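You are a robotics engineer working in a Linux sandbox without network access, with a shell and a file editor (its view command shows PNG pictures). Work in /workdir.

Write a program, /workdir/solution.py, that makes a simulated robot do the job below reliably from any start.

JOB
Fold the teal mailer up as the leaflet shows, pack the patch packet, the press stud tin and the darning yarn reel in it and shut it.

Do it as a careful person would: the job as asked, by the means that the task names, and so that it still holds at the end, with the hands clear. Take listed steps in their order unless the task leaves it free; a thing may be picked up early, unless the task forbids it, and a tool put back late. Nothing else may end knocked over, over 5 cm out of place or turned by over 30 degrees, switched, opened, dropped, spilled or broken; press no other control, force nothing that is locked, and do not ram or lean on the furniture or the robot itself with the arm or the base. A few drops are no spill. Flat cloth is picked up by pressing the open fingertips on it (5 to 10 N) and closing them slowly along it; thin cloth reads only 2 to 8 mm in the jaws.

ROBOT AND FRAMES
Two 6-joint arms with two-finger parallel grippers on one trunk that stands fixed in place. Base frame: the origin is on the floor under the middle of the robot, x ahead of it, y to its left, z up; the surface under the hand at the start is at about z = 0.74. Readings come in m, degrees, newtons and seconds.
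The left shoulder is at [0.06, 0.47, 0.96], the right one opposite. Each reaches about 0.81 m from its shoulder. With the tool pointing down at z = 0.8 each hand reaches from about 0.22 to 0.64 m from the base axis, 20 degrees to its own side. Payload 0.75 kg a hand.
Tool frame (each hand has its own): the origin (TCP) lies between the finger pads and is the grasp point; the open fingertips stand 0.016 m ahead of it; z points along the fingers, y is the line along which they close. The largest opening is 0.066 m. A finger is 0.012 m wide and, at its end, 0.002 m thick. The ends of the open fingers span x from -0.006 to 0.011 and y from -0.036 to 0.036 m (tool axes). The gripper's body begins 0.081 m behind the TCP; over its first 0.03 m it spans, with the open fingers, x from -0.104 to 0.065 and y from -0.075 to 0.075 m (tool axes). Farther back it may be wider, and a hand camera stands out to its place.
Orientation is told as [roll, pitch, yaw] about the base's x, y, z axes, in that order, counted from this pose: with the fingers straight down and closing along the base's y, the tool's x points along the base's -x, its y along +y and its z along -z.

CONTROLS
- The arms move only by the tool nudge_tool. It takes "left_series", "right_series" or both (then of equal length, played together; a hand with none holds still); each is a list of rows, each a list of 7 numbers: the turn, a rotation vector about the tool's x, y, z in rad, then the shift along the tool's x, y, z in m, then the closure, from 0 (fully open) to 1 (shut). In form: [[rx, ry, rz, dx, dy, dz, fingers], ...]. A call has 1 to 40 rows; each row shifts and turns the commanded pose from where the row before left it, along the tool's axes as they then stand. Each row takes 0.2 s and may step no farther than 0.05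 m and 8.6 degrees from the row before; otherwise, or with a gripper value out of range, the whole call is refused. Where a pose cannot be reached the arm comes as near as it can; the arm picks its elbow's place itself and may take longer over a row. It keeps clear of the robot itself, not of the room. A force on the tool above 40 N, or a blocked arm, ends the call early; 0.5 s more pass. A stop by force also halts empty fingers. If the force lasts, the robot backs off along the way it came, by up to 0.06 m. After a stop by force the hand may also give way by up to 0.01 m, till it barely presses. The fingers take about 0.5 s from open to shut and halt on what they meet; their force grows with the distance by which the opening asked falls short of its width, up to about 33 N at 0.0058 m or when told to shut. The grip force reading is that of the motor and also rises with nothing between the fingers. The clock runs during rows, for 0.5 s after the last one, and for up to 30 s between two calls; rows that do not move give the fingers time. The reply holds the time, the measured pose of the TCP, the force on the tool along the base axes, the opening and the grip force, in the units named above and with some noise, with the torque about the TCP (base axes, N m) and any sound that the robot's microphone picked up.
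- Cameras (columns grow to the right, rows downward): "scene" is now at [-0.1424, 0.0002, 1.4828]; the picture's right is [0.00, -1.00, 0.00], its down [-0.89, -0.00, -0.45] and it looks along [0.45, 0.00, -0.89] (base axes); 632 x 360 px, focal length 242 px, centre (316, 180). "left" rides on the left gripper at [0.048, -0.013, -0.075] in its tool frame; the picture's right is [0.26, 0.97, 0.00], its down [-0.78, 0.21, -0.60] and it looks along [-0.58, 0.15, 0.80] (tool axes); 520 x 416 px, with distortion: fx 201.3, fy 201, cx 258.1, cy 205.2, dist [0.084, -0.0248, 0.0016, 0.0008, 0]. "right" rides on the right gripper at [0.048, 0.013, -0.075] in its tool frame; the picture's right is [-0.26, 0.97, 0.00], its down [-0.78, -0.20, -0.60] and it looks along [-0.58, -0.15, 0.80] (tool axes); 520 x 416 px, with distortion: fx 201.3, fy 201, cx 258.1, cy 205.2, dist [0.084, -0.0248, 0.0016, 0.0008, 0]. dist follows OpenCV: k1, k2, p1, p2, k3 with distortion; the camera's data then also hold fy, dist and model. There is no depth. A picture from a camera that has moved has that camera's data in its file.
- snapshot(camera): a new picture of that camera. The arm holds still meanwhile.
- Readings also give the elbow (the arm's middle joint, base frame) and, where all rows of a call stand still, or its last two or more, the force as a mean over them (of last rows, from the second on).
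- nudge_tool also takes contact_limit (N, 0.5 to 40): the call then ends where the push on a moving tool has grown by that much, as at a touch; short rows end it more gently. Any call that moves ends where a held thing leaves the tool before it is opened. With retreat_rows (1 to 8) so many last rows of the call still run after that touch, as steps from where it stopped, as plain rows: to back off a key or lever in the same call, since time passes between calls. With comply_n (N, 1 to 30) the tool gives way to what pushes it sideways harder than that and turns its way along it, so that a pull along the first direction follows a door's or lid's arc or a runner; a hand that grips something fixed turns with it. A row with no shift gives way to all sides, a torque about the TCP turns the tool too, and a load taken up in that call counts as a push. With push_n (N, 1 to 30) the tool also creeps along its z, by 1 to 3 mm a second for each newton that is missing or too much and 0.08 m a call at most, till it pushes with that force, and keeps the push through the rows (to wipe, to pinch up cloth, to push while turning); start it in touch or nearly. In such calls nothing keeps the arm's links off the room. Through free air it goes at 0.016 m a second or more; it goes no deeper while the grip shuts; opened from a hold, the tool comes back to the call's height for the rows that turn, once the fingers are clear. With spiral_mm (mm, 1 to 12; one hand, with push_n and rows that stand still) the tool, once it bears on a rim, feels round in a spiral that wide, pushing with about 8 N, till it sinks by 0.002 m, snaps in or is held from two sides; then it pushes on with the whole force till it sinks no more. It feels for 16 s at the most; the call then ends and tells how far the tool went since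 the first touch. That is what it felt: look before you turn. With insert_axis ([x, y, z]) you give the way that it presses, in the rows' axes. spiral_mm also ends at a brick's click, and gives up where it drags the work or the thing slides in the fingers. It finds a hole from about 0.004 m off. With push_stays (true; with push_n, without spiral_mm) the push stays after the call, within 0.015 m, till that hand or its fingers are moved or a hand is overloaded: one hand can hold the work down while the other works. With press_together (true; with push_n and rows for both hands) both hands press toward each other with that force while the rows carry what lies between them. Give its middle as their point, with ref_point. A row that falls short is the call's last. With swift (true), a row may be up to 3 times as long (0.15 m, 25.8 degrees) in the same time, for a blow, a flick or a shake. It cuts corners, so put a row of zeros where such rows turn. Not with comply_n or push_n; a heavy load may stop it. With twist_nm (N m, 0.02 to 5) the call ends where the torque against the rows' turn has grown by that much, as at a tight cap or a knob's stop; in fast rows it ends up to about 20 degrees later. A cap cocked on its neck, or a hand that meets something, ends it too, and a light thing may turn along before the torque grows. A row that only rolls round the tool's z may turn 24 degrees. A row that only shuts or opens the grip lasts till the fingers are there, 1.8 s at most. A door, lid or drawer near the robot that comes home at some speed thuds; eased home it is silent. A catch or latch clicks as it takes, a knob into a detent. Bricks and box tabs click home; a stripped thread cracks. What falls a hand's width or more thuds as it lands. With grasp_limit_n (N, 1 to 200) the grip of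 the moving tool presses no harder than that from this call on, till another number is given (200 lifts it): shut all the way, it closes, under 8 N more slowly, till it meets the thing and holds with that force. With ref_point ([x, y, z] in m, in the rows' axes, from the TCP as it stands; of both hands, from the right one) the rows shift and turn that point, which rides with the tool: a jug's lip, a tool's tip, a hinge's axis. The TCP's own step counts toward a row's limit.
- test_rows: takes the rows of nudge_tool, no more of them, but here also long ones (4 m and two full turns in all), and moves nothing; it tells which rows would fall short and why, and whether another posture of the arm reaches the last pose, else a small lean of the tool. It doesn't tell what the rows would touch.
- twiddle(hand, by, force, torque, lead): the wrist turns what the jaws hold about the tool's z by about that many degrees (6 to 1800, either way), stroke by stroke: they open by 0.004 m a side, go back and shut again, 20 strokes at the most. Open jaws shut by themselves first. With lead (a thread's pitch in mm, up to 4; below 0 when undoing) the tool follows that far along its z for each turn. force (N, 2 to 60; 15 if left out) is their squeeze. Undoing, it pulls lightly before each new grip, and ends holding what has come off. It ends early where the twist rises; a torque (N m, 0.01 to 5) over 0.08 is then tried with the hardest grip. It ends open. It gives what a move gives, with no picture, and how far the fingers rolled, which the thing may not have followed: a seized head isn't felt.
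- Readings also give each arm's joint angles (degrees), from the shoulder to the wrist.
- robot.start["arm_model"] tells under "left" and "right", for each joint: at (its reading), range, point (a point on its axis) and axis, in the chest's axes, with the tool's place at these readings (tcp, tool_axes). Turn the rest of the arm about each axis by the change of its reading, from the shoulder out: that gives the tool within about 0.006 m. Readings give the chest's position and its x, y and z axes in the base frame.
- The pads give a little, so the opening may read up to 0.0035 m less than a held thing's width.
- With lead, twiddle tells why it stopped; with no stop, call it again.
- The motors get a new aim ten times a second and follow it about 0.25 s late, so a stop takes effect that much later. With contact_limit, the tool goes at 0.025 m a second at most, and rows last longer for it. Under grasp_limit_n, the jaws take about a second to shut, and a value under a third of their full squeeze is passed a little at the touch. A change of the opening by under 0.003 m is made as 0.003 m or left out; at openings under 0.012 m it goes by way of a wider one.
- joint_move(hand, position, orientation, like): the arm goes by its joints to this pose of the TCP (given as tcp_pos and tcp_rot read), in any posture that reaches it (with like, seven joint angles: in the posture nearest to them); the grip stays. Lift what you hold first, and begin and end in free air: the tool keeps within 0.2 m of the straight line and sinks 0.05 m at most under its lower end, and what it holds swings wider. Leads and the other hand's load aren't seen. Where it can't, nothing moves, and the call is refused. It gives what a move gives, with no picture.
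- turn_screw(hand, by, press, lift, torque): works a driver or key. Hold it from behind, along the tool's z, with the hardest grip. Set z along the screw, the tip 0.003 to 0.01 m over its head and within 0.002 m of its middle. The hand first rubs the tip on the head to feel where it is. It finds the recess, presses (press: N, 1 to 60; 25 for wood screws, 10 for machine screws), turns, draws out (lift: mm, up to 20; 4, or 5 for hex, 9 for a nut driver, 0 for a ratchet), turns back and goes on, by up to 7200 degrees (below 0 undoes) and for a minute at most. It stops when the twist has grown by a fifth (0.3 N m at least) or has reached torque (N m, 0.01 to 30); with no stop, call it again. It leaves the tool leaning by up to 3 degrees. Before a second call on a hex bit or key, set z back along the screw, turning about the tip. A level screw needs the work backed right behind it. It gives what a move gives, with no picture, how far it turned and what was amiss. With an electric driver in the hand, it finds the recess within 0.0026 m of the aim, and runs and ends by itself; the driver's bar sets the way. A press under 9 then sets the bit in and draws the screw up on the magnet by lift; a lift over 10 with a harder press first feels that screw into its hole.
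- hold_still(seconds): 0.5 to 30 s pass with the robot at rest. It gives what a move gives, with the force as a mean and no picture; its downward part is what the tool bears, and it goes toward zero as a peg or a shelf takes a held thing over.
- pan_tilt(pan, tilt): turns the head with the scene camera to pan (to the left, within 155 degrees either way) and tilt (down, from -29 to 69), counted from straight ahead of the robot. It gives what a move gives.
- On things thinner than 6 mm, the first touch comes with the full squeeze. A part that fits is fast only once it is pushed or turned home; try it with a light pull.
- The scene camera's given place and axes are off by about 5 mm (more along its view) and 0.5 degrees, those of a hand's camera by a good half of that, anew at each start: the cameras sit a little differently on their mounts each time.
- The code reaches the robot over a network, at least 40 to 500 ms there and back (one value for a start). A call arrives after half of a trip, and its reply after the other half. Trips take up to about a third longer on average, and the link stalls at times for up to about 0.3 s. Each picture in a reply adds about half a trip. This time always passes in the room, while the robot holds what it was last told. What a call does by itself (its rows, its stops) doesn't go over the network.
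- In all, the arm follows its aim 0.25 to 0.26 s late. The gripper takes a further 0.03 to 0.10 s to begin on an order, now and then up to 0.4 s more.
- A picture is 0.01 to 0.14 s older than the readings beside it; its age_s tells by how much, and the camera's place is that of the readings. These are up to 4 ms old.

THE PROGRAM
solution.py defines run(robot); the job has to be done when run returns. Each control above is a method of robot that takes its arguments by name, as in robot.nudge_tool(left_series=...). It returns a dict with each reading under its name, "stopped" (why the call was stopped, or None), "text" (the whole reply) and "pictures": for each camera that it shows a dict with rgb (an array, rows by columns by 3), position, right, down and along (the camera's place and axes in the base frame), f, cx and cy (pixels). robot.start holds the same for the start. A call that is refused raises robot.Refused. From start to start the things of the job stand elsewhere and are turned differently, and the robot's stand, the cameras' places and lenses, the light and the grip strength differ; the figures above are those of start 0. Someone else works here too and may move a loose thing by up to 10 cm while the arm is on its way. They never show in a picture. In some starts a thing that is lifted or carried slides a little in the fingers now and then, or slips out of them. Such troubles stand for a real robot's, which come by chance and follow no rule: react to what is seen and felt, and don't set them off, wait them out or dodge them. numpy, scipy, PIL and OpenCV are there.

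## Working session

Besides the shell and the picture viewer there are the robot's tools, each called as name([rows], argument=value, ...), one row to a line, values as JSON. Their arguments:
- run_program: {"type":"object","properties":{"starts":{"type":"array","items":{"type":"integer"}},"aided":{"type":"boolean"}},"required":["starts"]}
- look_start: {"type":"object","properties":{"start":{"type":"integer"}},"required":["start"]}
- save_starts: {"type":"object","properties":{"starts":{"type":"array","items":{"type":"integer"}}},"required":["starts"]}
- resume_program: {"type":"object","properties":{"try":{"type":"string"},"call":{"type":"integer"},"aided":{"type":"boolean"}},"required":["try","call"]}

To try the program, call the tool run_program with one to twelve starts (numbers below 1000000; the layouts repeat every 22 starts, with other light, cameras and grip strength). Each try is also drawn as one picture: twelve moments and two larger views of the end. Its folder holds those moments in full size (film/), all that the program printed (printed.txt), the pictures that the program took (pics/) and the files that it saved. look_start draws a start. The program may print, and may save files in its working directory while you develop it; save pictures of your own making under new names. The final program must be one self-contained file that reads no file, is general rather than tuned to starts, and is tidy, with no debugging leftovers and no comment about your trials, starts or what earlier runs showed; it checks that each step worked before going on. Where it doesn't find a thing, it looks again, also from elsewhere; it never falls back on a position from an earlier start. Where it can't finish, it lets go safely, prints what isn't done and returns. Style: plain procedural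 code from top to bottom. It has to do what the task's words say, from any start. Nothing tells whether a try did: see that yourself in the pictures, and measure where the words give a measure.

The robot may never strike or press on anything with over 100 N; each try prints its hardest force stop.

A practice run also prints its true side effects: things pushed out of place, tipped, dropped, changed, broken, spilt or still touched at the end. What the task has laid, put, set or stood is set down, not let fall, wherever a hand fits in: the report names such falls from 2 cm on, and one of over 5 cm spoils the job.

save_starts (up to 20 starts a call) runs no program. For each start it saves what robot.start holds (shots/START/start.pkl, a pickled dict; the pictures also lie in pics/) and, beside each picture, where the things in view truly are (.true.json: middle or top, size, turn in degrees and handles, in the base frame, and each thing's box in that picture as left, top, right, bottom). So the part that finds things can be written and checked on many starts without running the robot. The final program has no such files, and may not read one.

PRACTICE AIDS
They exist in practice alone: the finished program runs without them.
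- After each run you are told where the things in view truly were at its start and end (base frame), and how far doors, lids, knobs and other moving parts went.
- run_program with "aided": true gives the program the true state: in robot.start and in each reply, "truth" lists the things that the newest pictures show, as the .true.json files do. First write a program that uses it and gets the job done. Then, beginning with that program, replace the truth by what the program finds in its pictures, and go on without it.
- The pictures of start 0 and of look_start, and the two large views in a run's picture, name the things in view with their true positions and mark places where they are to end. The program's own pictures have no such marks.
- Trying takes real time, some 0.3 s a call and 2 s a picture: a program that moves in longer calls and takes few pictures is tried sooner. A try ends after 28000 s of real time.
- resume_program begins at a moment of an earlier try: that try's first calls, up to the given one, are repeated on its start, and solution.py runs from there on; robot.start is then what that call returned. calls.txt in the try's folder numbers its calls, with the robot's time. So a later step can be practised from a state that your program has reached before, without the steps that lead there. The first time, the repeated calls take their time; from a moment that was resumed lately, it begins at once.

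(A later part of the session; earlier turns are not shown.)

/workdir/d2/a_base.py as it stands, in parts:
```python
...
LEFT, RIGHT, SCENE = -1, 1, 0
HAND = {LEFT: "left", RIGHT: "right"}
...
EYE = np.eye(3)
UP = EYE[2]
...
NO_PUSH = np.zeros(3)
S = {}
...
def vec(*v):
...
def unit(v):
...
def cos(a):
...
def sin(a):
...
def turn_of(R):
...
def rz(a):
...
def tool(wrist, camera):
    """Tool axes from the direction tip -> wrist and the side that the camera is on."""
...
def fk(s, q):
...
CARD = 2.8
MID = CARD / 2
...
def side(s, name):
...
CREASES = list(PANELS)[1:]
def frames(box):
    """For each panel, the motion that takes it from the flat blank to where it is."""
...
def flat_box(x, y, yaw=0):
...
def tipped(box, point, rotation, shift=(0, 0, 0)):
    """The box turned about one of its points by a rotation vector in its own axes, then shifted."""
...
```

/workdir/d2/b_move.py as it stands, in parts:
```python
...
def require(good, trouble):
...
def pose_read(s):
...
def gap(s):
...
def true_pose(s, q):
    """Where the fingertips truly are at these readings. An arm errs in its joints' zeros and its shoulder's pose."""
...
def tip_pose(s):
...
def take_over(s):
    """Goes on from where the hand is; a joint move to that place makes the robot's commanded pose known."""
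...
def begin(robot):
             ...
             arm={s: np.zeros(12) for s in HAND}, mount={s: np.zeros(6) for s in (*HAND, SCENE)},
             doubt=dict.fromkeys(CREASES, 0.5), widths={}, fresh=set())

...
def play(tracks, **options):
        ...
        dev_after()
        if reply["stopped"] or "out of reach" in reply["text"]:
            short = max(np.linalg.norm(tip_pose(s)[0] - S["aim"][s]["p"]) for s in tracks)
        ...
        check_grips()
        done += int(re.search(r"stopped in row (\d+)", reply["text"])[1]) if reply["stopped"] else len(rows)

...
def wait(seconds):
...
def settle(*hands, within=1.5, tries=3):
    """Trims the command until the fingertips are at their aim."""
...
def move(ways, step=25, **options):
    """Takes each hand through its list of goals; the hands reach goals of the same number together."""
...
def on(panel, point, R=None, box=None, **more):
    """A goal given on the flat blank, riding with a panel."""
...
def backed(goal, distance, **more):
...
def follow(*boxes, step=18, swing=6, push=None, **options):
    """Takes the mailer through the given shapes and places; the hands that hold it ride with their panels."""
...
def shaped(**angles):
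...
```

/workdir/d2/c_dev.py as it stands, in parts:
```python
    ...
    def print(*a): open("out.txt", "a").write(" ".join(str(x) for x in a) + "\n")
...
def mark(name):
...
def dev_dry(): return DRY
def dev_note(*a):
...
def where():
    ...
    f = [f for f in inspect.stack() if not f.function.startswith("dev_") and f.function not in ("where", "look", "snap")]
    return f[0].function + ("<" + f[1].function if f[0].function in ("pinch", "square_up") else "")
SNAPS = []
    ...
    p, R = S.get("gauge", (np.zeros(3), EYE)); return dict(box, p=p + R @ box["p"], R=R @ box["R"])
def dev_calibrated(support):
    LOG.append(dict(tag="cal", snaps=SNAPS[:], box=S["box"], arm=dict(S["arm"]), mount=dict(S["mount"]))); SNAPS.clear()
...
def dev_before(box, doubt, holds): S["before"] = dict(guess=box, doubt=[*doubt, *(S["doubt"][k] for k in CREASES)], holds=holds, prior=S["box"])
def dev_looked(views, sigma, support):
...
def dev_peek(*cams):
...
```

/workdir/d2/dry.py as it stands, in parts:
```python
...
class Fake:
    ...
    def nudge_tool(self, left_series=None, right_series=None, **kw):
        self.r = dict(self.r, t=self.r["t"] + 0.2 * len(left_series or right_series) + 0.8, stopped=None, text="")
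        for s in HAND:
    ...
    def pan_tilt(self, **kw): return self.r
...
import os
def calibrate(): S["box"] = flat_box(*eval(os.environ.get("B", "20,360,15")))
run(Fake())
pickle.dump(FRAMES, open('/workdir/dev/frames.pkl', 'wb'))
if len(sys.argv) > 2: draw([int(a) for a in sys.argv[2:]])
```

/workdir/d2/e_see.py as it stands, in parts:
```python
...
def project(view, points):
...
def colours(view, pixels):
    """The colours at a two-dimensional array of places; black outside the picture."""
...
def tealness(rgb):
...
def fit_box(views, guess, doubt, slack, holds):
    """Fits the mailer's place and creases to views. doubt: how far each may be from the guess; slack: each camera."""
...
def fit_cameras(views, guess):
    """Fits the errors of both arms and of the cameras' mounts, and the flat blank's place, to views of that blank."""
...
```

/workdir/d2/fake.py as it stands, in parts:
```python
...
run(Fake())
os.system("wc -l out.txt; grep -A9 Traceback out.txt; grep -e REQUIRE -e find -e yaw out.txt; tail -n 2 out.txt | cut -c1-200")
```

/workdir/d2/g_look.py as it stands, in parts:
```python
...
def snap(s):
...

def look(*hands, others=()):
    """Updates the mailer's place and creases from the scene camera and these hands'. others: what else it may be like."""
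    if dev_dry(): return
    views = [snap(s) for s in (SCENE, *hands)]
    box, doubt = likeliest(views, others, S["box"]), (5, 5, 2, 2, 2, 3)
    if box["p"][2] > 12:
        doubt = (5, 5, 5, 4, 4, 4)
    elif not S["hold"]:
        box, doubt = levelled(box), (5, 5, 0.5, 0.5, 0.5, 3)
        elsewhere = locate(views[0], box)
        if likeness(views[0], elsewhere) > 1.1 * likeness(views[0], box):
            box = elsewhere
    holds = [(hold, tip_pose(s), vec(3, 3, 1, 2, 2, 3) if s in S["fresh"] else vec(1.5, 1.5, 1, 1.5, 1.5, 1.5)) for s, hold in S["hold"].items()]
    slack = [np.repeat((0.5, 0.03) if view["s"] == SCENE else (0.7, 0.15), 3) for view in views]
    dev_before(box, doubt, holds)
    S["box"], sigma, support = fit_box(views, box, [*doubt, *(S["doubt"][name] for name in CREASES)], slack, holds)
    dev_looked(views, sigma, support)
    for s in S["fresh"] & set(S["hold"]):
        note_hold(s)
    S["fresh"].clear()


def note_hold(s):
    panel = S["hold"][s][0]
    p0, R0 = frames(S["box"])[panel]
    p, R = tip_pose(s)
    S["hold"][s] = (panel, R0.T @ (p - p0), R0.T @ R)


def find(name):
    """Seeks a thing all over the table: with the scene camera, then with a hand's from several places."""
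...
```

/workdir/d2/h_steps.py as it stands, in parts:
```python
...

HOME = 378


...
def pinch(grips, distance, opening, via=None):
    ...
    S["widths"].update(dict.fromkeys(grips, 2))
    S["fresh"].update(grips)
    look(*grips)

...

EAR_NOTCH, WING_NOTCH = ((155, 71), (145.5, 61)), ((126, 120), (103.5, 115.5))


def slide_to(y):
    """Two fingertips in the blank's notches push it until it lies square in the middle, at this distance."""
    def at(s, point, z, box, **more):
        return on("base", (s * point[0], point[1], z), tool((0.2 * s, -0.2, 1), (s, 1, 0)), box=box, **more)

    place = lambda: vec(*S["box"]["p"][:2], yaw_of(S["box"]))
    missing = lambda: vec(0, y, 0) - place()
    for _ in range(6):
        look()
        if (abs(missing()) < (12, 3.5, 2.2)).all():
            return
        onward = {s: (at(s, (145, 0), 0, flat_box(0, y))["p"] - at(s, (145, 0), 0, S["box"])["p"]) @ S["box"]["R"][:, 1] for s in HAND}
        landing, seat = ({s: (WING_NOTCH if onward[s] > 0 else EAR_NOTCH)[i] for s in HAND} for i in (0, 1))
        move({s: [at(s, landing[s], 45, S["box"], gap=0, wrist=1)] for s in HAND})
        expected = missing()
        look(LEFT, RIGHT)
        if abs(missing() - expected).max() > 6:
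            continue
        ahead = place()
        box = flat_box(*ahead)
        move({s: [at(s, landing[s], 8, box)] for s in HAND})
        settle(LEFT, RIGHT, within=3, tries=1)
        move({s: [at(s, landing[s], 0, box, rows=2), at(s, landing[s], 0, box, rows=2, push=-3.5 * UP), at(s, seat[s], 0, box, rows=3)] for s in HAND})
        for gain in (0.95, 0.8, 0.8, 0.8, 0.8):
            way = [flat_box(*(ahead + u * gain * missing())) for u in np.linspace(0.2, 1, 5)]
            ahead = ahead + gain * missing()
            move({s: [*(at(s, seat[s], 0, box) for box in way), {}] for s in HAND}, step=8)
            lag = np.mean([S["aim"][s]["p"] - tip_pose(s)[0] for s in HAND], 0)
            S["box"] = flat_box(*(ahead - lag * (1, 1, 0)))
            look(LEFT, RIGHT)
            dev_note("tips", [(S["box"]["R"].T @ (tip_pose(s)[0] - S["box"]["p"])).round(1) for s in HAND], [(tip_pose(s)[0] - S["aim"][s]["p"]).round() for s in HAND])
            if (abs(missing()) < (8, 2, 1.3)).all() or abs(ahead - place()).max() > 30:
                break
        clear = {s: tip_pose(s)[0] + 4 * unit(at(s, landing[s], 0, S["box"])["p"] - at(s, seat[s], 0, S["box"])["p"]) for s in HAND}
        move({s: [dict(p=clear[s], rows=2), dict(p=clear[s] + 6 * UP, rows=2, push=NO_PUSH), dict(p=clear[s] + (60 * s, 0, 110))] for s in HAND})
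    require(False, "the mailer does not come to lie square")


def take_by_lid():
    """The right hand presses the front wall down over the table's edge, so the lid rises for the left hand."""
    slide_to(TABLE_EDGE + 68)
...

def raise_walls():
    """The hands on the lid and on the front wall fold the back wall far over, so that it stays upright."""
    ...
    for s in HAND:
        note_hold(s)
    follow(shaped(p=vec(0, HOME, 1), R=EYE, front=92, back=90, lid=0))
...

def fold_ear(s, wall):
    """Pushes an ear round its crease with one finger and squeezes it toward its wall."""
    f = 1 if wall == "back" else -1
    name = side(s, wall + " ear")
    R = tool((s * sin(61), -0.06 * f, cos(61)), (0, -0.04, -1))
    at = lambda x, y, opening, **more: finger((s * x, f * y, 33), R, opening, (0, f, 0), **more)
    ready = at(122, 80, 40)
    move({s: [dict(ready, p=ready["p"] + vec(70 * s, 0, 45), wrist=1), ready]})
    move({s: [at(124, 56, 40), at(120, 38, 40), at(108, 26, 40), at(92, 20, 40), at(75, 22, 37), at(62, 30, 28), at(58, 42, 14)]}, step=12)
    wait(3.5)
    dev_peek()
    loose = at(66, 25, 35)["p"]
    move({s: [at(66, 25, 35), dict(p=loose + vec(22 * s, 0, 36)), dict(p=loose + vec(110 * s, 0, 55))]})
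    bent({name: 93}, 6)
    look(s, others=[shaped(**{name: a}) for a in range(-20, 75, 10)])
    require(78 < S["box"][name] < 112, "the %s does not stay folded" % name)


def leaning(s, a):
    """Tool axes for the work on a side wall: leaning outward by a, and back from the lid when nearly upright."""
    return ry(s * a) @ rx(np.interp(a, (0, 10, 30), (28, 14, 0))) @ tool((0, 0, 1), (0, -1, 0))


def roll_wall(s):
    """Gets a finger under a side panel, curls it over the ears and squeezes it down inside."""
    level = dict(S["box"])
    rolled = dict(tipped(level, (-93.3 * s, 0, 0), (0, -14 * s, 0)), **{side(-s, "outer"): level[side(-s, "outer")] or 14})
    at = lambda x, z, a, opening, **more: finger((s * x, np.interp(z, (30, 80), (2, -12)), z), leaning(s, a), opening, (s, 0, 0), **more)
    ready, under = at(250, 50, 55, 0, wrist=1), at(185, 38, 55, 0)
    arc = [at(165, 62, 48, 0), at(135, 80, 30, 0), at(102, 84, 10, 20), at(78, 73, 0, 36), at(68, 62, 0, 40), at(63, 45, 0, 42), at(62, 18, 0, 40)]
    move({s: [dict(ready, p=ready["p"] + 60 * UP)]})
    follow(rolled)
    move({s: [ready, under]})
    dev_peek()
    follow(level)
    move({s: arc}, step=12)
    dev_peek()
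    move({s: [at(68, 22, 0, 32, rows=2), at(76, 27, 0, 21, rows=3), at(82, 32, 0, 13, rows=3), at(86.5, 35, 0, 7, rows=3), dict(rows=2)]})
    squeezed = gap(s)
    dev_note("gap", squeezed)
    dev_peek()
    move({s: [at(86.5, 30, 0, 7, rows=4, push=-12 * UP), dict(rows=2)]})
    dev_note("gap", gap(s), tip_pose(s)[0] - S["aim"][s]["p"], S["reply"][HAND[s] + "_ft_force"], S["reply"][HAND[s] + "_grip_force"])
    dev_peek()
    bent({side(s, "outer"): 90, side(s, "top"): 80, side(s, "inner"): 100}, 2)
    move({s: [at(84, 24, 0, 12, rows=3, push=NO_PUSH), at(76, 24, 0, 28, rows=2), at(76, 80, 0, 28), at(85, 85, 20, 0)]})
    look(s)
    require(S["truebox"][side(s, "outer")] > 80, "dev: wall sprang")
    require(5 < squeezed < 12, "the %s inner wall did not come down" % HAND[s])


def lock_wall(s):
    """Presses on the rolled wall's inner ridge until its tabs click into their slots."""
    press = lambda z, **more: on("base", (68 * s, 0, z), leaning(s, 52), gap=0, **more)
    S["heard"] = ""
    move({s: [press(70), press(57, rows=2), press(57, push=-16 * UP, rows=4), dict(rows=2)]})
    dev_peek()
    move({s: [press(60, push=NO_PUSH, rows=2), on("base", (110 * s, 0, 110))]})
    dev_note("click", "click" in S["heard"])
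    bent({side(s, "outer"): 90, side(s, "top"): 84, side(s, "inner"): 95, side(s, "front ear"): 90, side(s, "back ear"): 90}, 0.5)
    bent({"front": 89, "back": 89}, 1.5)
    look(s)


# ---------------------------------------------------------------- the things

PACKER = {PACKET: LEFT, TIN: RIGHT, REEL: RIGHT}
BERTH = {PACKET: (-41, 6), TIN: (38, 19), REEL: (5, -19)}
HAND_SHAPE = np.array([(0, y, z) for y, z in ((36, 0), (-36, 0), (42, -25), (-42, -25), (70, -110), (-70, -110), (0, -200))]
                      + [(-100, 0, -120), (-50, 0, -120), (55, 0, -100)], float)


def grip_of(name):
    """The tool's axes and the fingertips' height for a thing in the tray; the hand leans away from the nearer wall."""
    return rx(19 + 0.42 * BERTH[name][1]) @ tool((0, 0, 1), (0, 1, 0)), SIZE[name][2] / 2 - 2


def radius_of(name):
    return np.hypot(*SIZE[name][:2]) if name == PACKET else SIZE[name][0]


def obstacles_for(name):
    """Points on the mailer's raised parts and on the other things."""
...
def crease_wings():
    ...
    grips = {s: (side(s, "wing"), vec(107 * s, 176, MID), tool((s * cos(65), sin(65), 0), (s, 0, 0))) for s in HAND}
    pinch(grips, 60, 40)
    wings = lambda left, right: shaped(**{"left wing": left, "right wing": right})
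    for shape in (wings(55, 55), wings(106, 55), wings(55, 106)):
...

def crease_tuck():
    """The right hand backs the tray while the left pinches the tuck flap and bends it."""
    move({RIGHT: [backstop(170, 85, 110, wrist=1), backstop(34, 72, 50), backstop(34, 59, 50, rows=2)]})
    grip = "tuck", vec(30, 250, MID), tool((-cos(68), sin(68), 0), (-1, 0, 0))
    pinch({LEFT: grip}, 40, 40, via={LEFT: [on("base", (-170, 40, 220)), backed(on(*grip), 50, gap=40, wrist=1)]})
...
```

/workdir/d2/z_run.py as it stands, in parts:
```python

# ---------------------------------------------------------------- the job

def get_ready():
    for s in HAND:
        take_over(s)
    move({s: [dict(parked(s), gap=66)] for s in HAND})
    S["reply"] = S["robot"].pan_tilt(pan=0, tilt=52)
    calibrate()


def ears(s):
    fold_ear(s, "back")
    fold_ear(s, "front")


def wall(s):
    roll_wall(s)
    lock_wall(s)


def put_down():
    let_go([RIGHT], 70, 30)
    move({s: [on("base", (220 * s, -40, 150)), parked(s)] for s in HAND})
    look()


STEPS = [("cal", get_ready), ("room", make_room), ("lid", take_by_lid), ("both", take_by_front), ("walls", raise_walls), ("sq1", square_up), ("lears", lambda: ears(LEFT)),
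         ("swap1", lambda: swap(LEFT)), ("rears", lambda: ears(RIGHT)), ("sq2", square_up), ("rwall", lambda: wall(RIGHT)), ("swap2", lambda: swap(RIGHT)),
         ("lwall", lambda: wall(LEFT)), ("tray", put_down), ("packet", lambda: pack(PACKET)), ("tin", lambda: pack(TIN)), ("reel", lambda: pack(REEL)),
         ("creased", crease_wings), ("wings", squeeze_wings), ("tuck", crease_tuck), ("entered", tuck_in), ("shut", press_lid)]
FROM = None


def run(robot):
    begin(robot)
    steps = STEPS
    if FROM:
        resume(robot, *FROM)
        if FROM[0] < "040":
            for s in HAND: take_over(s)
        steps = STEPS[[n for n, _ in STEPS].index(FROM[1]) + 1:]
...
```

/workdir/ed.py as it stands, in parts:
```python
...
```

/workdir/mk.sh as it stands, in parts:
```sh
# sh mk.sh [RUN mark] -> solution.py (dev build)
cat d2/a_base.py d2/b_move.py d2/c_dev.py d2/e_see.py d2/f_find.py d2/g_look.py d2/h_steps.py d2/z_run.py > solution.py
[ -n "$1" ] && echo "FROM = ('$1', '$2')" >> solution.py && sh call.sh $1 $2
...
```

```bash
cd /workdir && cp -r d2 d2_043 && grep -h "cal support" runs/04[23]*/out.txt | cut -c1-130 && python3 - <<'EOF'
exec(open('ed.py').read())
# ---- holds are noted anew at each look
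sub('b_move.py', 'widths={}, fresh=set())', 'widths={})')
func('g_look.py', 'look', '''
def look(*hands, others=()):
    """Updates the mailer's place and creases from the scene camera and these hands'. others: what else it may be like."""
    if dev_dry(): return
    views = [snap(s) for s in (SCENE, *hands)]
    box, doubt = likeliest(views, others, S["box"]), (5, 5, 2, 2, 2, 3)
    if box["p"][2] > 12:
        doubt = (5, 5, 5, 4, 4, 4)
    elif not S["hold"]:
        box, doubt = levelled(box), (5, 5, 0.5, 0.5, 0.5, 3)
        elsewhere = locate(views[0], box)
        if likeness(views[0], elsewhere) > 1.1 * likeness(views[0], box):
            box = likeliest(views, [dict(other, p=elsewhere["p"], R=elsewhere["R"]) for other in others], elsewhere)
    holds = [(hold, tip_pose(s), vec(3, 3, 1, 2, 2, 3)) for s, hold in S["hold"].items()]
    slack = [np.repeat((0.5, 0.03) if view["s"] == SCENE else (0.7, 0.15), 3) for view in views]
    dev_before(box, doubt, holds)
    S["box"], sigma, support = fit_box(views, box, [*doubt, *(S["doubt"][name] for name in CREASES)], slack, holds)
    dev_looked(views, sigma, support)
    for s in S["hold"]:
        note_hold(s)
    return views
''')
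func('g_look.py', 'note_hold', '''
def note_hold(s):
    """Notes how far the card has slid and turned between the fingers of a hand."""
    panel, _, axes = S["hold"][s]
    p0, R0 = frames(S["box"])[panel]
    p, R = tip_pose(s)
    S["hold"][s] = (panel, vec(*((p - p0) @ R0)[:2], MID), rz(turn_of(R0.T @ R @ axes.T)[2]) @ axes)
''')
func('g_look.py', 'calibrate', '''
def calibrate():
    """Both hands look at the flat blank from many sides, which tells how far the arms and cameras err."""
    S.update(arm={s: np.zeros(12) for s in HAND}, mount={s: np.zeros(6) for s in (*HAND, SCENE)})
    for s in HAND:
        take_over(s)
    move({s: [dict(parked(s), gap=66)] for s in HAND})
    S["reply"] = S["robot"].pan_tilt(pan=0, tilt=52)
    views = [snap(SCENE)]
    S["box"] = locate(views[0], flat_box(0, 350))
    require(cover(views[0], S["box"]) > 0.8, "the flat mailer is not in sight")
    for s in HAND:
        mirror = vec(s, 1, 1)
        for p, wrist, camera in SURVEY:
            move({s: [dict(p=mirror * p, R=tool(mirror * wrist, mirror * camera), wrist=1), {}]})
            views.append(snap(s))
        move({s: [parked(s)]})
    views.append(snap(SCENE))
    dev_note("flips", (evidence(views[0]) * evidence(views[-1]) < 0).sum())
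    require((evidence(views[0]) * evidence(views[-1]) < 0).sum() < 150, "the mailer moved during the survey")
    S["box"], support = fit_cameras(views, S["box"])
    dev_calibrated(support)
    for s in HAND:
        S["aim"][s]["p"], S["aim"][s]["R"] = true_pose(s, S["joints"][s])
    require(np.median(support) > 0.7, "the survey's pictures do not agree")
''')
sub('h_steps.py', '    S["fresh"].update(grips)\n', '')
# ---- sliding
sub('h_steps.py', 'EAR_NOTCH, WING_NOTCH = ((155, 71), (145.5, 61)), ((126, 120), (103.5, 115.5))',
'''# For pulling and for pushing the blank: where a fingertip lands, where it seats, its wrist's and its camera's side.
EAR_NOTCH = dict(landing=(155, 71), seat=(145.5, 61), wrist=(0.2, -0.2, 1), camera=(1, 1, 0))
WING_NOTCH = dict(landing=(116, 119), seat=(104.5, 116), wrist=(-0.12, 0.12, 1), camera=(-1, -1, 0))''')
func('h_steps.py', 'slide_to', '''
def slide_to(y):
    """Two fingertips in the blank's notches push it until it lies square in the middle, at this distance."""
    def at(s, spot, z, box, **more):
        notch, mirror = notches[s], vec(s, 1, 1)
        return on("base", mirror * (*notch[spot], z), tool(mirror * notch["wrist"], mirror * notch["camera"]), box=box, **more)

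    place = lambda: vec(*S["box"]["p"][:2], yaw_of(S["box"]))
    missing = lambda: vec(0, y, 0) - place()
    for _ in range(6):
        look()
        if (abs(missing()) < (12, 3.5, 2.2)).all():
            return
        onward = {s: (vec(145 * s, y, 0) - on("base", (145 * s, 0, 0))["p"]) @ S["box"]["R"][:, 1] for s in HAND}
        notches = {s: WING_NOTCH if onward[s] > 0 else EAR_NOTCH for s in HAND}
        dev_note("onward", onward)
        move({s: [at(s, "landing", 45, S["box"], gap=0, wrist=1)] for s in HAND})
        expected = missing()
        look(LEFT, RIGHT)
        if abs(missing() - expected).max() > 6:
            continue
        ahead = place()
        box = flat_box(*ahead)
        move({s: [at(s, "landing", 8, box)] for s in HAND})
        settle(LEFT, RIGHT, within=3, tries=1)
        move({s: [at(s, "landing", 0, box, rows=2), {}, at(s, "seat", 0, box, rows=3, push=-2 * UP)] for s in HAND})
        for gain in (0.95, 0.8, 0.8, 0.8, 0.8):
            way = [flat_box(*(ahead + u * gain * missing())) for u in np.linspace(0.2, 1, 5)]
            ahead = ahead + gain * missing()
            move({s: [*(at(s, "seat", 0, box) for box in way), {}] for s in HAND}, step=8)
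            lag = np.mean([S["aim"][s]["p"] - tip_pose(s)[0] for s in HAND], 0)
            S["box"] = flat_box(*(ahead - lag * (1, 1, 0)))
            look(LEFT, RIGHT)
            dev_note("tips", *[(S["box"]["R"].T @ (tip_pose(s)[0] - S["box"]["p"])).round(1) for s in HAND], *[(tip_pose(s)[0] - S["aim"][s]["p"]).round() for s in HAND])
            if (abs(missing()) < (8, 2, 1.3)).all() or abs(ahead - place()).max() > 30:
                break
        clear = {s: tip_pose(s)[0] + 4 * unit(at(s, "landing", 0, S["box"])["p"] - at(s, "seat", 0, S["box"])["p"]) for s in HAND}
        move({s: [dict(p=clear[s], rows=2), dict(p=clear[s] + 6 * UP, rows=2, push=NO_PUSH), dict(p=clear[s] + (60 * s, 0, 110))] for s in HAND})
    require(False, "the mailer does not come to lie square")
''')
func('h_steps.py', 'raise_walls', '''
def fold_back_wall():
    """The hands on the lid and on the front wall fold the back wall far over, so that it stays upright."""
    follow(pitched(360, 160, 32, -20, front=6, back=50, lid=0), pitched(HOME, 110, 46, front=12, back=120))
    settle(LEFT, RIGHT, within=3, tries=1)
    follow(pitched(HOME, 110, 46, front=12, back=158, lid=-11))
    for _ in range(4):
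        settle(LEFT, RIGHT, tries=1)
        wait(2.5)
        dev_peek()
    follow(pitched(HOME, 95, 36, front=20, back=112, lid=22))
    wait(2)
    dev_peek()
    follow(pitched(HOME, 80, 25, front=40, back=95, lid=6), pitched(HOME, 25, 5, front=80, back=90), pitched(HOME, 6, 0, front=89, back=90))
    settle(LEFT, RIGHT, within=3, tries=2)
    bent({side(s, "back ear"): -8 for s in HAND}, 5)
    look(LEFT, RIGHT)
    follow(shaped(p=vec(0, HOME, 1), R=EYE, front=92, back=90, lid=6))
    let_go([LEFT], 80, 60)
    look(LEFT)
    require(S["box"]["back"] > 78, "the back wall does not stay up")


def raise_walls():
    if LEFT not in S["hold"]:
        make_room()
        take_by_lid()
    if RIGHT not in S["hold"]:
        take_by_front()
    mark("both")
    fold_back_wall()
''')
func('h_steps.py', 'square_up', '''
def hold_front(s, y=HOME):
    """Hand s takes over the front wall, stands it upright and sets the mailer down square in the middle."""
    if s not in S["hold"]:
        grip = wall_grip(s)
        pinch({s: grip}, 60, 30, via={s: [backed(on(*grip), 110, wrist=1)]})
    if -s in S["hold"]:
        let_go([-s], 70, 30)
        move({-s: [on("base", (-200 * s, -60, 170))]})
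    level = shaped(p=vec(0, y, 1), R=EYE, front=91)
    follow(dict(level, p=vec(0, y, 5)), level)
    settle(s, within=2.5, tries=1)
    look()
''')
func('h_steps.py', 'swap', '')
func('h_steps.py', 'fold_ear', '''
def fold_ear(s, wall):
    """Pushes an ear round its crease with one finger and squeezes it toward its wall."""
    f = 1 if wall == "back" else -1
    name = side(s, wall + " ear")
    R = tool((s * sin(61), -0.06 * f, cos(61)), (0, -0.04, -1))
    at = lambda x, y, opening, **more: finger((s * x, f * y, 33), R, opening, (0, f, 0), **more)
    hold_front(-s)
    ready = at(122, 85, 42)
    move({s: [dict(ready, p=ready["p"] + vec(70 * s, 0, 45), wrist=1), ready]})
    move({s: [at(124, 56, 44), at(120, 38, 46), at(108, 26, 48), dict(rows=4), at(92, 20, 48), at(84, 20, 45), at(74, 22, 39),
              at(62, 30, 29), at(58, 42, 14)]}, step=12)
    wait(2.5)
    bent({name: 160}, 2)
    look()
    squeezed = gap(s) < 19 and np.linalg.norm(tip_pose(s)[0] - at(58, 42, 14)["p"]) < 8
    dev_note("ear", round(gap(s), 1), tip_pose(s)[0] - at(58, 42, 14)["p"])
    loose = at(66, 25, 35)["p"]
    move({s: [at(66, 25, 35), dict(p=loose + vec(22 * s, 0, 36)), dict(p=loose + vec(110 * s, 0, 55))]})
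    bent({name: 95}, 6)
    look(s, others=[shaped(**{name: a}) for a in range(-20, 75, 10)])
    require(squeezed and 78 < S["box"][name] < 112, "the %s does not stay folded" % name)
''')
func('h_steps.py', 'roll_wall', '''
def roll_wall(s):
    """Gets a finger under a side panel, curls it over the ears and squeezes it down inside."""
    at = lambda x, z, a, opening, **more: finger((s * x, np.interp(z, (30, 80), (2, -12)), z), leaning(s, a), opening, (s, 0, 0), **more)
    curled = lambda *angles: dict(zip((side(s, part) for part in ("outer", "top", "inner")), angles))
    hold_front(-s)
    level = S["box"]
    if level[side(s, "outer")] < 30:
        ready, under = at(250, 50, 55, 0, wrist=1), at(185, 38, 55, 0)
        rolled = dict(tipped(level, (-93.3 * s, 0, 0), (0, -14 * s, 0)), **{side(-s, "outer"): max(level[side(-s, "outer")], 14)})
        move({s: [dict(ready, p=ready["p"] + 60 * UP)]})
        follow(rolled)
        move({s: [ready, under]})
        follow(level)
        way = [at(165, 62, 48, 0), at(135, 80, 30, 0)]
    else:
        way = [at(160, 120, 30, 0, wrist=1)]
    S["heard"] = ""
    bent(curled(52, 35, 65), 8)
    move({s: [*way, at(102, 84, 10, 20), at(78, 73, 0, 36), at(68, 62, 0, 40), at(63, 45, 0, 42), at(62, 18, 0, 40)]}, step=12)
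    dev_peek()
    move({s: [at(68, 22, 0, 32, rows=2), at(76, 27, 0, 21, rows=3), at(82, 32, 0, 13, rows=3), at(86.5, 35, 0, 7, rows=3), dict(rows=2)]})
    squeezed = gap(s)
    move({s: [at(86.5, 30, 0, 7, rows=4, push=-12 * UP), dict(rows=2)]})
    dev_note("gap", round(squeezed, 1), round(gap(s), 1))
    dev_peek()
    bent(curled(90, 80, 100), 2)
    move({s: [at(84, 24, 0, 12, rows=3, push=NO_PUSH), at(76, 24, 0, 28, rows=2), at(76, 80, 0, 28), at(110, 110, 20, 0)]})
    look(s, others=[shaped(**curled(a, 0.7 * a, 1.2 * a)) for a in range(0, 71, 10)])
    require(5 < squeezed < 13 and S["box"][side(s, "outer")] > 80, "the %s wall does not stay rolled" % HAND[s])
''')
func('h_steps.py', 'lock_wall', '''
def lock_wall(s):
    """Rolls a side wall and presses on its inner ridge until both its tabs have clicked into their slots."""
    press = lambda z, **more: on("base", (68 * s, 0, z), leaning(s, 52), gap=0, **more)
    roll_wall(s)
    for force in (16, 20, 24):
        move({s: [press(75), press(57, rows=2), press(57, push=-force * UP, rows=4), dict(rows=2)]})
        dev_peek()
        move({s: [press(60, push=NO_PUSH, rows=2), on("base", (110 * s, 0, 110))]})
        if S["heard"].count("click") >= 2:
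            break
    dev_note("click", S["heard"].count("click"))
    require("click" in S["heard"], "the %s wall does not lock" % HAND[s])
    bent({side(s, "outer"): 90, side(s, "top"): 86, side(s, "inner"): 93, side(s, "front ear"): 90, side(s, "back ear"): 90}, 0.5)
    bent({"front": 89, "back": 89}, 1.5)
    look(s)


def centre_tray():
    """Leaves the tray square in the middle with both hands free, moving it by its front wall if need be."""
    if not S["hold"]:
        look()
    x, y, _ = S["box"]["p"]
    if S["hold"] or abs(x) > 15 or abs(y - TRAY_HOME) > 9 or abs(yaw_of(S["box"])) > 4:
        s = next(iter(S["hold"]), RIGHT if x + 2 * yaw_of(S["box"]) > 0 else LEFT)
        move({-s: [*outward(-s, 20), parked(-s)]})
        hold_front(s, TRAY_HOME)
        let_go([s], 70, 30)
        move({s: [on("base", (220 * s, -40, 150)), parked(s)]})
        look()
''')
sub('h_steps.py', 'HOME = 378\n', 'HOME, TRAY_HOME = 378, 372\n')
func('h_steps.py', 'pack', '''
def lies_in_tray(view, name):
    """Whether something other than teal card shows where a thing's top should be."""
    x, y = BERTH[name]
    spots = [on("base", (x + dx, y + dy, CARD + SIZE[name][2]))["p"] for dx in range(-12, 13, 4) for dy in range(-12, 13, 4)]
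    share = (tealness(colours(view, project(view, np.array([spots])))) < 0.08).mean()
    dev_note("in tray", name, round(share, 2))
    return share > 0.3


def pack(name):
    s, (x, y) = PACKER[name], BERTH[name]
    R, z = grip_of(name)
    put = lambda up, dy=0: on("base", (x, y + dy, CARD + z + up), R)
    if s not in S["widths"]:
        centre_tray()
        pick_up(name)
    move({s: [*outward(s, 55), on("base", (290 * s, 0, z + 55), R, wrist=1), on("base", (190 * s, -20, z + 75), R)]})
    look(s)
    set_down(s, [on("base", (170 * s, -20, z + 85), R), put(80, -20), put(25, -3), put(0)], [put(30, -3), put(85, -20), on("base", (290 * s, -20, 140))])
    del S["things"][name]
    if dev_dry(): return
    require(lies_in_tray(look()[0], name), "the %s is not in the tray" % name)
''')
sub('h_steps.py', '''    pinch(grips, 60, 40)
    wings =''', '''    centre_tray()
    pinch(grips, 60, 40)
    wings =''')
sub('h_steps.py', '''    move({RIGHT: [backstop(170, 85, 110, wrist=1), backstop(34, 72, 50), backstop(34, 59, 50, rows=2)]})
''', '''    centre_tray()
    back_tray()
''')
sub('h_steps.py', '''def crease_tuck():''', '''def back_tray():
    move({RIGHT: [backstop(170, 85, 110, wrist=1), backstop(34, 72, 50), backstop(34, 59, 50, rows=2)]})


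def crease_tuck():''')
open('d2/z_run.py', 'w').write('''

# ---------------------------------------------------------------- the job

def draw_back():
    """After a mishap: forgets lost grips and parks each hand that neither carries a thing nor holds the mailer up."""
    for s in list(S["widths"]):
        if gap(s) < 0.4 * S["widths"][s] or S["hold"].get(s, ("front",))[0] not in ("front", "lid"):
            del S["widths"][s]
            S["hold"].pop(s, None)
    for s in HAND:
        if s not in S["widths"]:
            take_over(s)
            move({s: [dict(gap=min(gap(s) + 14, 66), rows=3), backed(S["aim"][s], 60, gap=min(gap(s) + 14, 66))]}, grasp_limit_n=200)
            move({s: [*outward(s, 30), parked(s)]})


def attempt(step, *arguments):
    """Whether a step worked within a few tries."""
    for again in range(4):
        try:
            if again:
                draw_back()
            step(*arguments)
            return True
        except RuntimeError as trouble:
            print("Trouble:", trouble)
            dev_peek()
            mark("trouble")
    return False


STEPS = [("cal", calibrate), ("walls", raise_walls), ("lbe", fold_ear, LEFT, "back"), ("lfe", fold_ear, LEFT, "front"),
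         ("rbe", fold_ear, RIGHT, "back"), ("rfe", fold_ear, RIGHT, "front"), ("rwall", lock_wall, RIGHT), ("lwall", lock_wall, LEFT),
         ("packet", pack, PACKET), ("tin", pack, TIN), ("reel", pack, REEL),
         ("creased", crease_wings), ("wings", squeeze_wings), ("tuck", crease_tuck), ("entered", tuck_in), ("shut", press_lid)]
FROM = []


def run(robot):
    begin(robot)
    steps = STEPS
    if robot.start["t"] > 1:
        steps = STEPS[[n for n, *_ in STEPS].index(resume(robot)) + 1:]
    try:
        for name, *step in steps:
            if not attempt(*step):
                print("NOT DONE", name)
                return
            mark(name)
    except Exception:
        import traceback
        print(traceback.format_exc())
        mark("crash")
''')
func('c_dev.py', 'resume', '''
def resume(robot):
    import glob
    best = None
    for run in FROM:
        d = glob.glob("/workdir/runs/" + run + "*")[0]; H = pickle.load(open(d + "/state.pkl", "rb"))
        for name, t in dict(re.findall(r"MARK (\\S+) t (\\S+)", open(d + "/out.txt").read())).items():
            st = pickle.loads(H[name]); off = abs(float(t) - robot.start["t"]) + sum(np.linalg.norm(fk(s, st["joints"][s])[0] - pose_read(s)[0]) for s in HAND) / 20
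            if best is None or off < best[0]: best = (off, name, H, run)
    _, name, H, run = best; HIST.update(H); S.update(pickle.loads(H[name])); print("resumed", run, name, round(best[0], 1))
    return {"both": "cal"}.get(name, name)
''')
open('mk.sh','w').write('''# sh mk.sh [mark RUN...] -> solution.py (dev build); prints the call numbers to resume from
cat d2/a_base.py d2/b_move.py d2/c_dev.py d2/e_see.py d2/f_find.py d2/g_look.py d2/h_steps.py d2/z_run.py > solution.py
if [ -n "$1" ]; then m=$1; shift; echo "FROM = '$*'.split()" >> solution.py; for r in $*; do echo $r $(sh call.sh $r $m); done; fi
true
''')
EOF
sed -i 's/^def calibrate(): S\["box"\] = flat_box(\*eval(os.environ.get("B", "20,360,15")))/def calibrate():\n    for s in HAND: take_over(s)\n    S["box"] = flat_box(*eval(os.environ.get("B", "20,360,15"))); move({s: [dict(parked(s), gap=66)] for s in HAND})\nSTEPS[0] = ("cal", calibrate)/; s/stopped=None, text="")/stopped=None, text="click click")/' d2/dry.py
sh mk.sh; B=37,352,33 python3 d2/dry.py
```

```text
cal support [ 98.  98.  97.  97.  98.  95.  96.  98.  93. 100.  99. 100.  99.  97.  99.  94. 100.  97. 100.  98.]
cal support [98. 98. 98. 95. 93. 99. 99. 99. 97. 97. 98. 99. 98. 96. 99. 99. 96. 98. 99. 98.]
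cal support [ 99.  99.  99.  98.  95.  98.  94.  99.  97. 100.  99.  99.  98.  97.  98.  98.  99.  95. 100.  99.]
== cal 2
  f107-112 slide_to:1016 Lfing=-1(Lbe@5) Rfing=-2(Router@5)
  f113-132 slide_to:1020 Lfing=-3(Lwing@1) Rfing=-2(Router@1)
  f133-138 slide_to:1020 Lfing=-1(Lbe@1) Rfing=-3(Router@2)
  f139-147 slide_to:1028 Lfing=-0(Lbe@0) Rfing=-1(Router@0)
  f148-179 take_by_lid:1040 Rplat=4
  f180-187 take_by_lid:1043 Rfing=-5(front@7) Rtable=24 Rplat=4
  f193-200 pinch:967 Lfing=0(Lwing@5)
  f201-232 take_by_lid:1048 Rbody=6(cam/base@0) Rplat=4
  f233-244 take_by_front:1057 boxz=-2(front) Lfing=0(Lwing@10) Ljoint=4(q1=63@11)
  f270-277 pinch:967 Rfing=0(Rfe@5)
== both 73
  f278-295 fold_back_wall:1065 Lfing=0(Lwing@14) Ljoint=4(q1=63@0) Rfing=0(Rfe@11)
  f296-300 fold_back_wall:1067 Lbody=4(cam/Linner@4) Lfing=0(Lwing@3) Rfing=0(Rfe@0)
  f301-303 fold_back_wall:1072 Lbody=13(cam/Linner@0) Lfing=0(Lwing@2) Rfing=0(Rfe@2)
  f304-315 fold_back_wall:1075 Lfing=0(Lwing@9) Ljoint=-3(q5=-172@11) Rbody=-2(rail/Rwing@11) Rfing=0(Rfe@7)
  f316-318 fold_back_wall:1079 Lfing=0(Lwing@1) Ljoint=6(q5=-164@0) Rbody=4(rail/Rwing@0) Rfing=0(Rfe@2)
== walls 88
  f329-330 hold_front:1104 Rbody=17(rail/tuck@0) Rfing=0(Rfe@0)
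  f331-338 fold_ear:1128 Ltable=20
  f339-358 fold_ear:1129 Lbody=2(rail/Lwing@19) Lfing=-9(Lbe@19) Ltable=19
  f359-366 fold_ear:1137 Lbody=5(rail/Lwing@0) Lfing=-0(Lbe@0) Ltable=20
== lbe 99
  f367-368 hold_front:1104 Rbody=17(rail/tuck@0) Rfing=0(Rfe@0)
  f369-378 fold_ear:1128 Ltable=21 Ljoint=4(q5=-166@9)
  f379-398 fold_ear:1129 Lbody=10(rail/Lwing@15) Lfing=-3(Lfe@2) Ltable=21 Ljoint=5(q5=-164@0)
  f399-406 fold_ear:1137 Lbody=9(rail/Lwing@1) Lfing=1(front@0) Ltable=21
== lfe 110
  f407-413 pinch:958 Lbody=18(rail/lid@6)
  f414-416 pinch:965 hands=17(@2) Lbody=18(rail/lid@0)
  f417-422 pinch:967 hands=17(@0) Lbody=18(rail/lid@0) Lfing=0(front@3)
  f423-429 let_go:977 hands=17(@0) Rbody=17(rail/tuck@0) Rfing=4(Rfe@0)
  f436-437 hold_front:1104 Lbody=18(rail/lid@0)
  f438-449 fold_ear:1128 Rtable=20
  f450-469 fold_ear:1129 Rbody=2(rail/Rwing@19) Rfing=-9(Rbe@19) Rtable=19
  f470-477 fold_ear:1137 Rbody=5(rail/Rwing@0) Rfing=-0(Rbe@0) Rtable=20
== rbe 132
  f478-479 hold_front:1104 Lbody=18(rail/lid@0)
  f480-489 fold_ear:1128 Rtable=21 Rjoint=4(q5=-166@9)
  f490-509 fold_ear:1129 Rbody=10(rail/Rwing@15) Rfing=-3(Rfe@2) Rtable=21 Rjoint=5(q5=-164@0)
  f510-517 fold_ear:1137 Rbody=9(rail/Rwing@1) Rfing=1(front@0) Rtable=21
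== rfe 143
  f518-519 hold_front:1104 Lbody=18(rail/lid@0)
  f533-535 roll_wall:1158 Lbody=18(rail/lid@0)
  f542-544 roll_wall:1160 Lbody=18(rail/lid@0)
  f545-564 roll_wall:1166 hands=18(@16) Rbody=2(bump/tuck@19) Rfing=-9(Rinner@19)
  f565-577 roll_wall:1168 hands=21(@2) Rbody=1(bump/tuck@5) Rfing=-10(Rinner@1)
  f578-583 roll_wall:1170 Rbody=0(bump/tuck@3) Rfing=-8(Rinner@0)
  f584-595 roll_wall:1174 hands=22(@7) Rbody=1(bump/tuck@0) Rfing=-1(Rfe@0)
  f596-608 lock_wall:1184 Rbody=14(rail/tuck@4) Rfing=-1(Rinner@6)
  f609-613 lock_wall:1186 Rbody=16(rail/tuck@0) Rfing=0(Rinner@0)
== rwall 171
  f630-632 pinch:965 hands=21(@2) Rfing=0(Rtop@2)
  f633-638 pinch:967 hands=21(@0) Rfing=0(Rtop@2)
  f639-645 let_go:977 hands=21(@0) Lfing=2(front@0)
  f653-654 hold_front:1104 Rfing=-0(Rinner@0)
  f668-670 roll_wall:1158 Rfing=-0(Rinner@1)
  f677-679 roll_wall:1160 Rfing=-0(Rinner@2)
  f680-699 roll_wall:1166 hands=18(@16) Lbody=5(bump/tuck@19) Lfing=-8(Linner@19)
  f700-712 roll_wall:1168 hands=21(@2) Lbody=4(bump/tuck@4) Lfing=-9(Linner@2)
  f713-718 roll_wall:1170 Lbody=4(bump/tuck@3) Lfing=-9(Linner@0)
  f719-730 roll_wall:1174 hands=22(@7) Lbody=4(bump/tuck@0) Lfing=-1(Lbe@0)
  f731-743 lock_wall:1184 Lbody=18(rail/tuck@4) Lfing=-1(Linner@6)
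  f744-748 lock_wall:1186 Lfing=0(Linner@0)
== lwall 211
  f767-768 hold_front:1104 Rfing=-0(Rinner@0)
  f769-775 let_go:977 Rfing=-0(Rinner@2)
  f886-901 set_down:1279 Lbody=12(cam/lid@13)
  f902-921 set_down:1281 Lbody=12(cam/lid@0) Lfing=-0(Ltop@3)
== packet 254
  f975-990 set_down:1279 Rbody=9(cam/lid@13)
  f991-1011 set_down:1281 Rbody=9(cam/lid@5) Rfing=-0(Rinner@4)
== tin 277
== reel 298
  f1112-1117 pinch:967 Lfing=0(Lwing@3) Rfing=0(Rwing@3)
  f1128-1136 crease_wings:1351 hands=24(@8) Lbody=13(rail/tuck@8)
  f1137-1145 crease_wings:1351 hands=23(@7) Rbody=13(rail/tuck@8)
  f1154-1159 let_go:977 Lfing=1(Lwing@0) Rfing=1(Rwing@0)
== creased 318
  f1160-1194 squeeze_wings:1366 Lfing=-8(Lwing@34) Rfing=-7(Rwing@32)
  f1195-1198 squeeze_wings:1369 Lfing=-8(Lwing@3) Rfing=-9(Rwing@3)
  f1199-1205 squeeze_wings:1372 Lfing=-8(Lwing@0) Rfing=-9(Rwing@0)
== wings 329
  f1206-1220 back_tray:1383 Rbody=17(rail/Rwing@14) Rfing=0(back@14) Rjoint=5(q1=62@12)
  f1241-1246 pinch:967 Lfing=0(tuck@3)
  f1247-1264 crease_tuck:1392 Lbody=10(rail/front@17) Lplat=-3
  f1265-1270 crease_tuck:1395 Lplat=19
  f1271-1276 let_go:977 Lfing=3(tuck@0)
== tuck 349
  f1277-1303 tuck_in:1411 Lfing=-8(tuck@24) Lreach=11
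  f1304-1309 tuck_in:1416 Lfing=-9(tuck@2)
  f1312-1313 tuck_in:1416 Lplat=14
== entered 360
  f1314-1323 press_lid:1429 Lplat=12
  f1324-1329 press_lid:1431 Lplat=19
  f1330-1358 press_lid:1434 Rjoint=6(q1=61@2)
== shut 371
```

```bash
cd /workdir && python3 - <<'EOF'
exec(open('ed.py').read())
sub('h_steps.py', 'front=40, back=95, lid=6), pitched(HOME, 25, 5, front=80, back=90)', 'front=40, back=95, lid=6), pitched(HOME, 25, 5, front=80, back=89, lid=1)')
sub('h_steps.py', 'pitched(HOME, 6, 0, front=89, back=90))', 'pitched(HOME, 6, 0, front=89, back=89, lid=1))')
sub('h_steps.py', 'front=92, back=90, lid=6))\n    let_go([LEFT], 80, 60)', 'front=92, back=88, lid=3))\n    let_go([LEFT], 80, 60)')
sub('h_steps.py', '(28, 14, 0)', '(30, 15, 0)')
EOF
cat > key.sh <<'EOF'
# sh key.sh RUN : one block of key figures per start
for d in runs/$1*; do python3 - $d <<'PY'
import sys,re
t=open(sys.argv[1]+'/out.txt').read(); L=t.split('\n'); o=[]
g=lambda l,k:(re.search(r'\b'+k+r'=(-?\d+)',l) or [0,'0'])[1]
for l in L:
    l=re.sub(r' +',' ',l)
    if l.startswith('== MARK'): o.append('['+l.split()[2]+']' if l.split()[2]!='shut' else '[shut t%s]'%l.split()[4])
    elif 'Trouble' in l or 'NOT DONE' in l or 'Traceback' in l or 'stopped in' in l or 'REFUSED' in l or 'thud' in l or 'out of reach' in l: o.append('\n  !!'+l.strip()[:110]+'\n ')
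    elif '(fold_back_wall)' in l: o.append('b%s/%s'%(g(l,'back'),g(l,'lid')))
    elif '(roll_wall)' in l and 'gap' in o[-1]: o.append('b%s t%s/%s'%(g(l,'back'),g(l,'Rtop'),g(l,'Ltop')))
    elif re.match(r'#\d+ hold_front',l): o.append('b%s/%s'%(g(l,'back'),g(l,'lid')))
    elif re.match(r'#\d+ (squeeze_wings|crease_tuck|press_lid|\(tuck_in\))',l): o.append('w%s,%s l%s t%s'%(g(l,'Lwing'),g(l,'Rwing'),g(l,'lid'),g(l,'tuck')) if 'wings' in l else 'l%s t%s'%(g(l,'lid'),g(l,'tuck')))
    elif re.match(r' \. (gap|click|flips)',l): o.append(l[3:].replace(' ',':'))
    elif l.startswith(' . ear'): o.append('e'+l.split()[2])
    elif l.startswith(' . onward'): o.append('slide')
    elif l.startswith(' . tips'): o[-1]+='.'
    elif l.startswith(' . in tray'): o.append('in'+l.split()[-1])
print(sys.argv[1][5:],' '.join(o))
PY
done
EOF
sh mk.sh; python3 d2/fake.py
```

```text
164 out.txt
   . find patch packet 0 0.95 [-227.  398.    0.] 71
   . find press stud tin 0 0.85 [246. 327.   0.] 0
   . find darning yarn reel 0 0.91 [218. 500.   0.] 0
   . find patch packet 0 0.95 [-227.  398.    0.] 71
   . find patch packet -1 0.94 [-228.  400.    0.] 69
   . patch packet gap 42.7 yaw 159.0
   . find press stud tin 0 0.85 [246. 327.   0.] 0
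   . find press stud tin 1 0.85 [248. 327.   0.] 0
   . press stud tin gap 46.7 yaw -75.0
   . find patch packet 0 0.96 [-317.  400.    0.] 69
   . find patch packet -1 0.94 [-320.  401.    0.] 71
   . patch packet gap 42.7 yaw 161.0
   . find press stud tin 0 0.88 [297. 330.   0.] 0
   . find press stud tin 1 0.87 [299. 330.   0.] 0
   . press stud tin gap 46.7 yaw -75.0
   . find darning yarn reel 0 0.91 [218. 500.   0.] 0
   . find darning yarn reel 1 0.66 [219. 502.   0.] 0
   . darning yarn reel gap 32.7 yaw -30.0
#102 press_lid t515 p [-17.3 298.8   0.1] r [ 0.2 -0.6 13.5] front=91 back=88 lid=90 tuck=90 Lwing=90 Rwing=90 ERR [ 0.2  0.5 -0. ] [-0.2  0.5  0.3]  n 173
== MARK shut t 515.2000000000013
```

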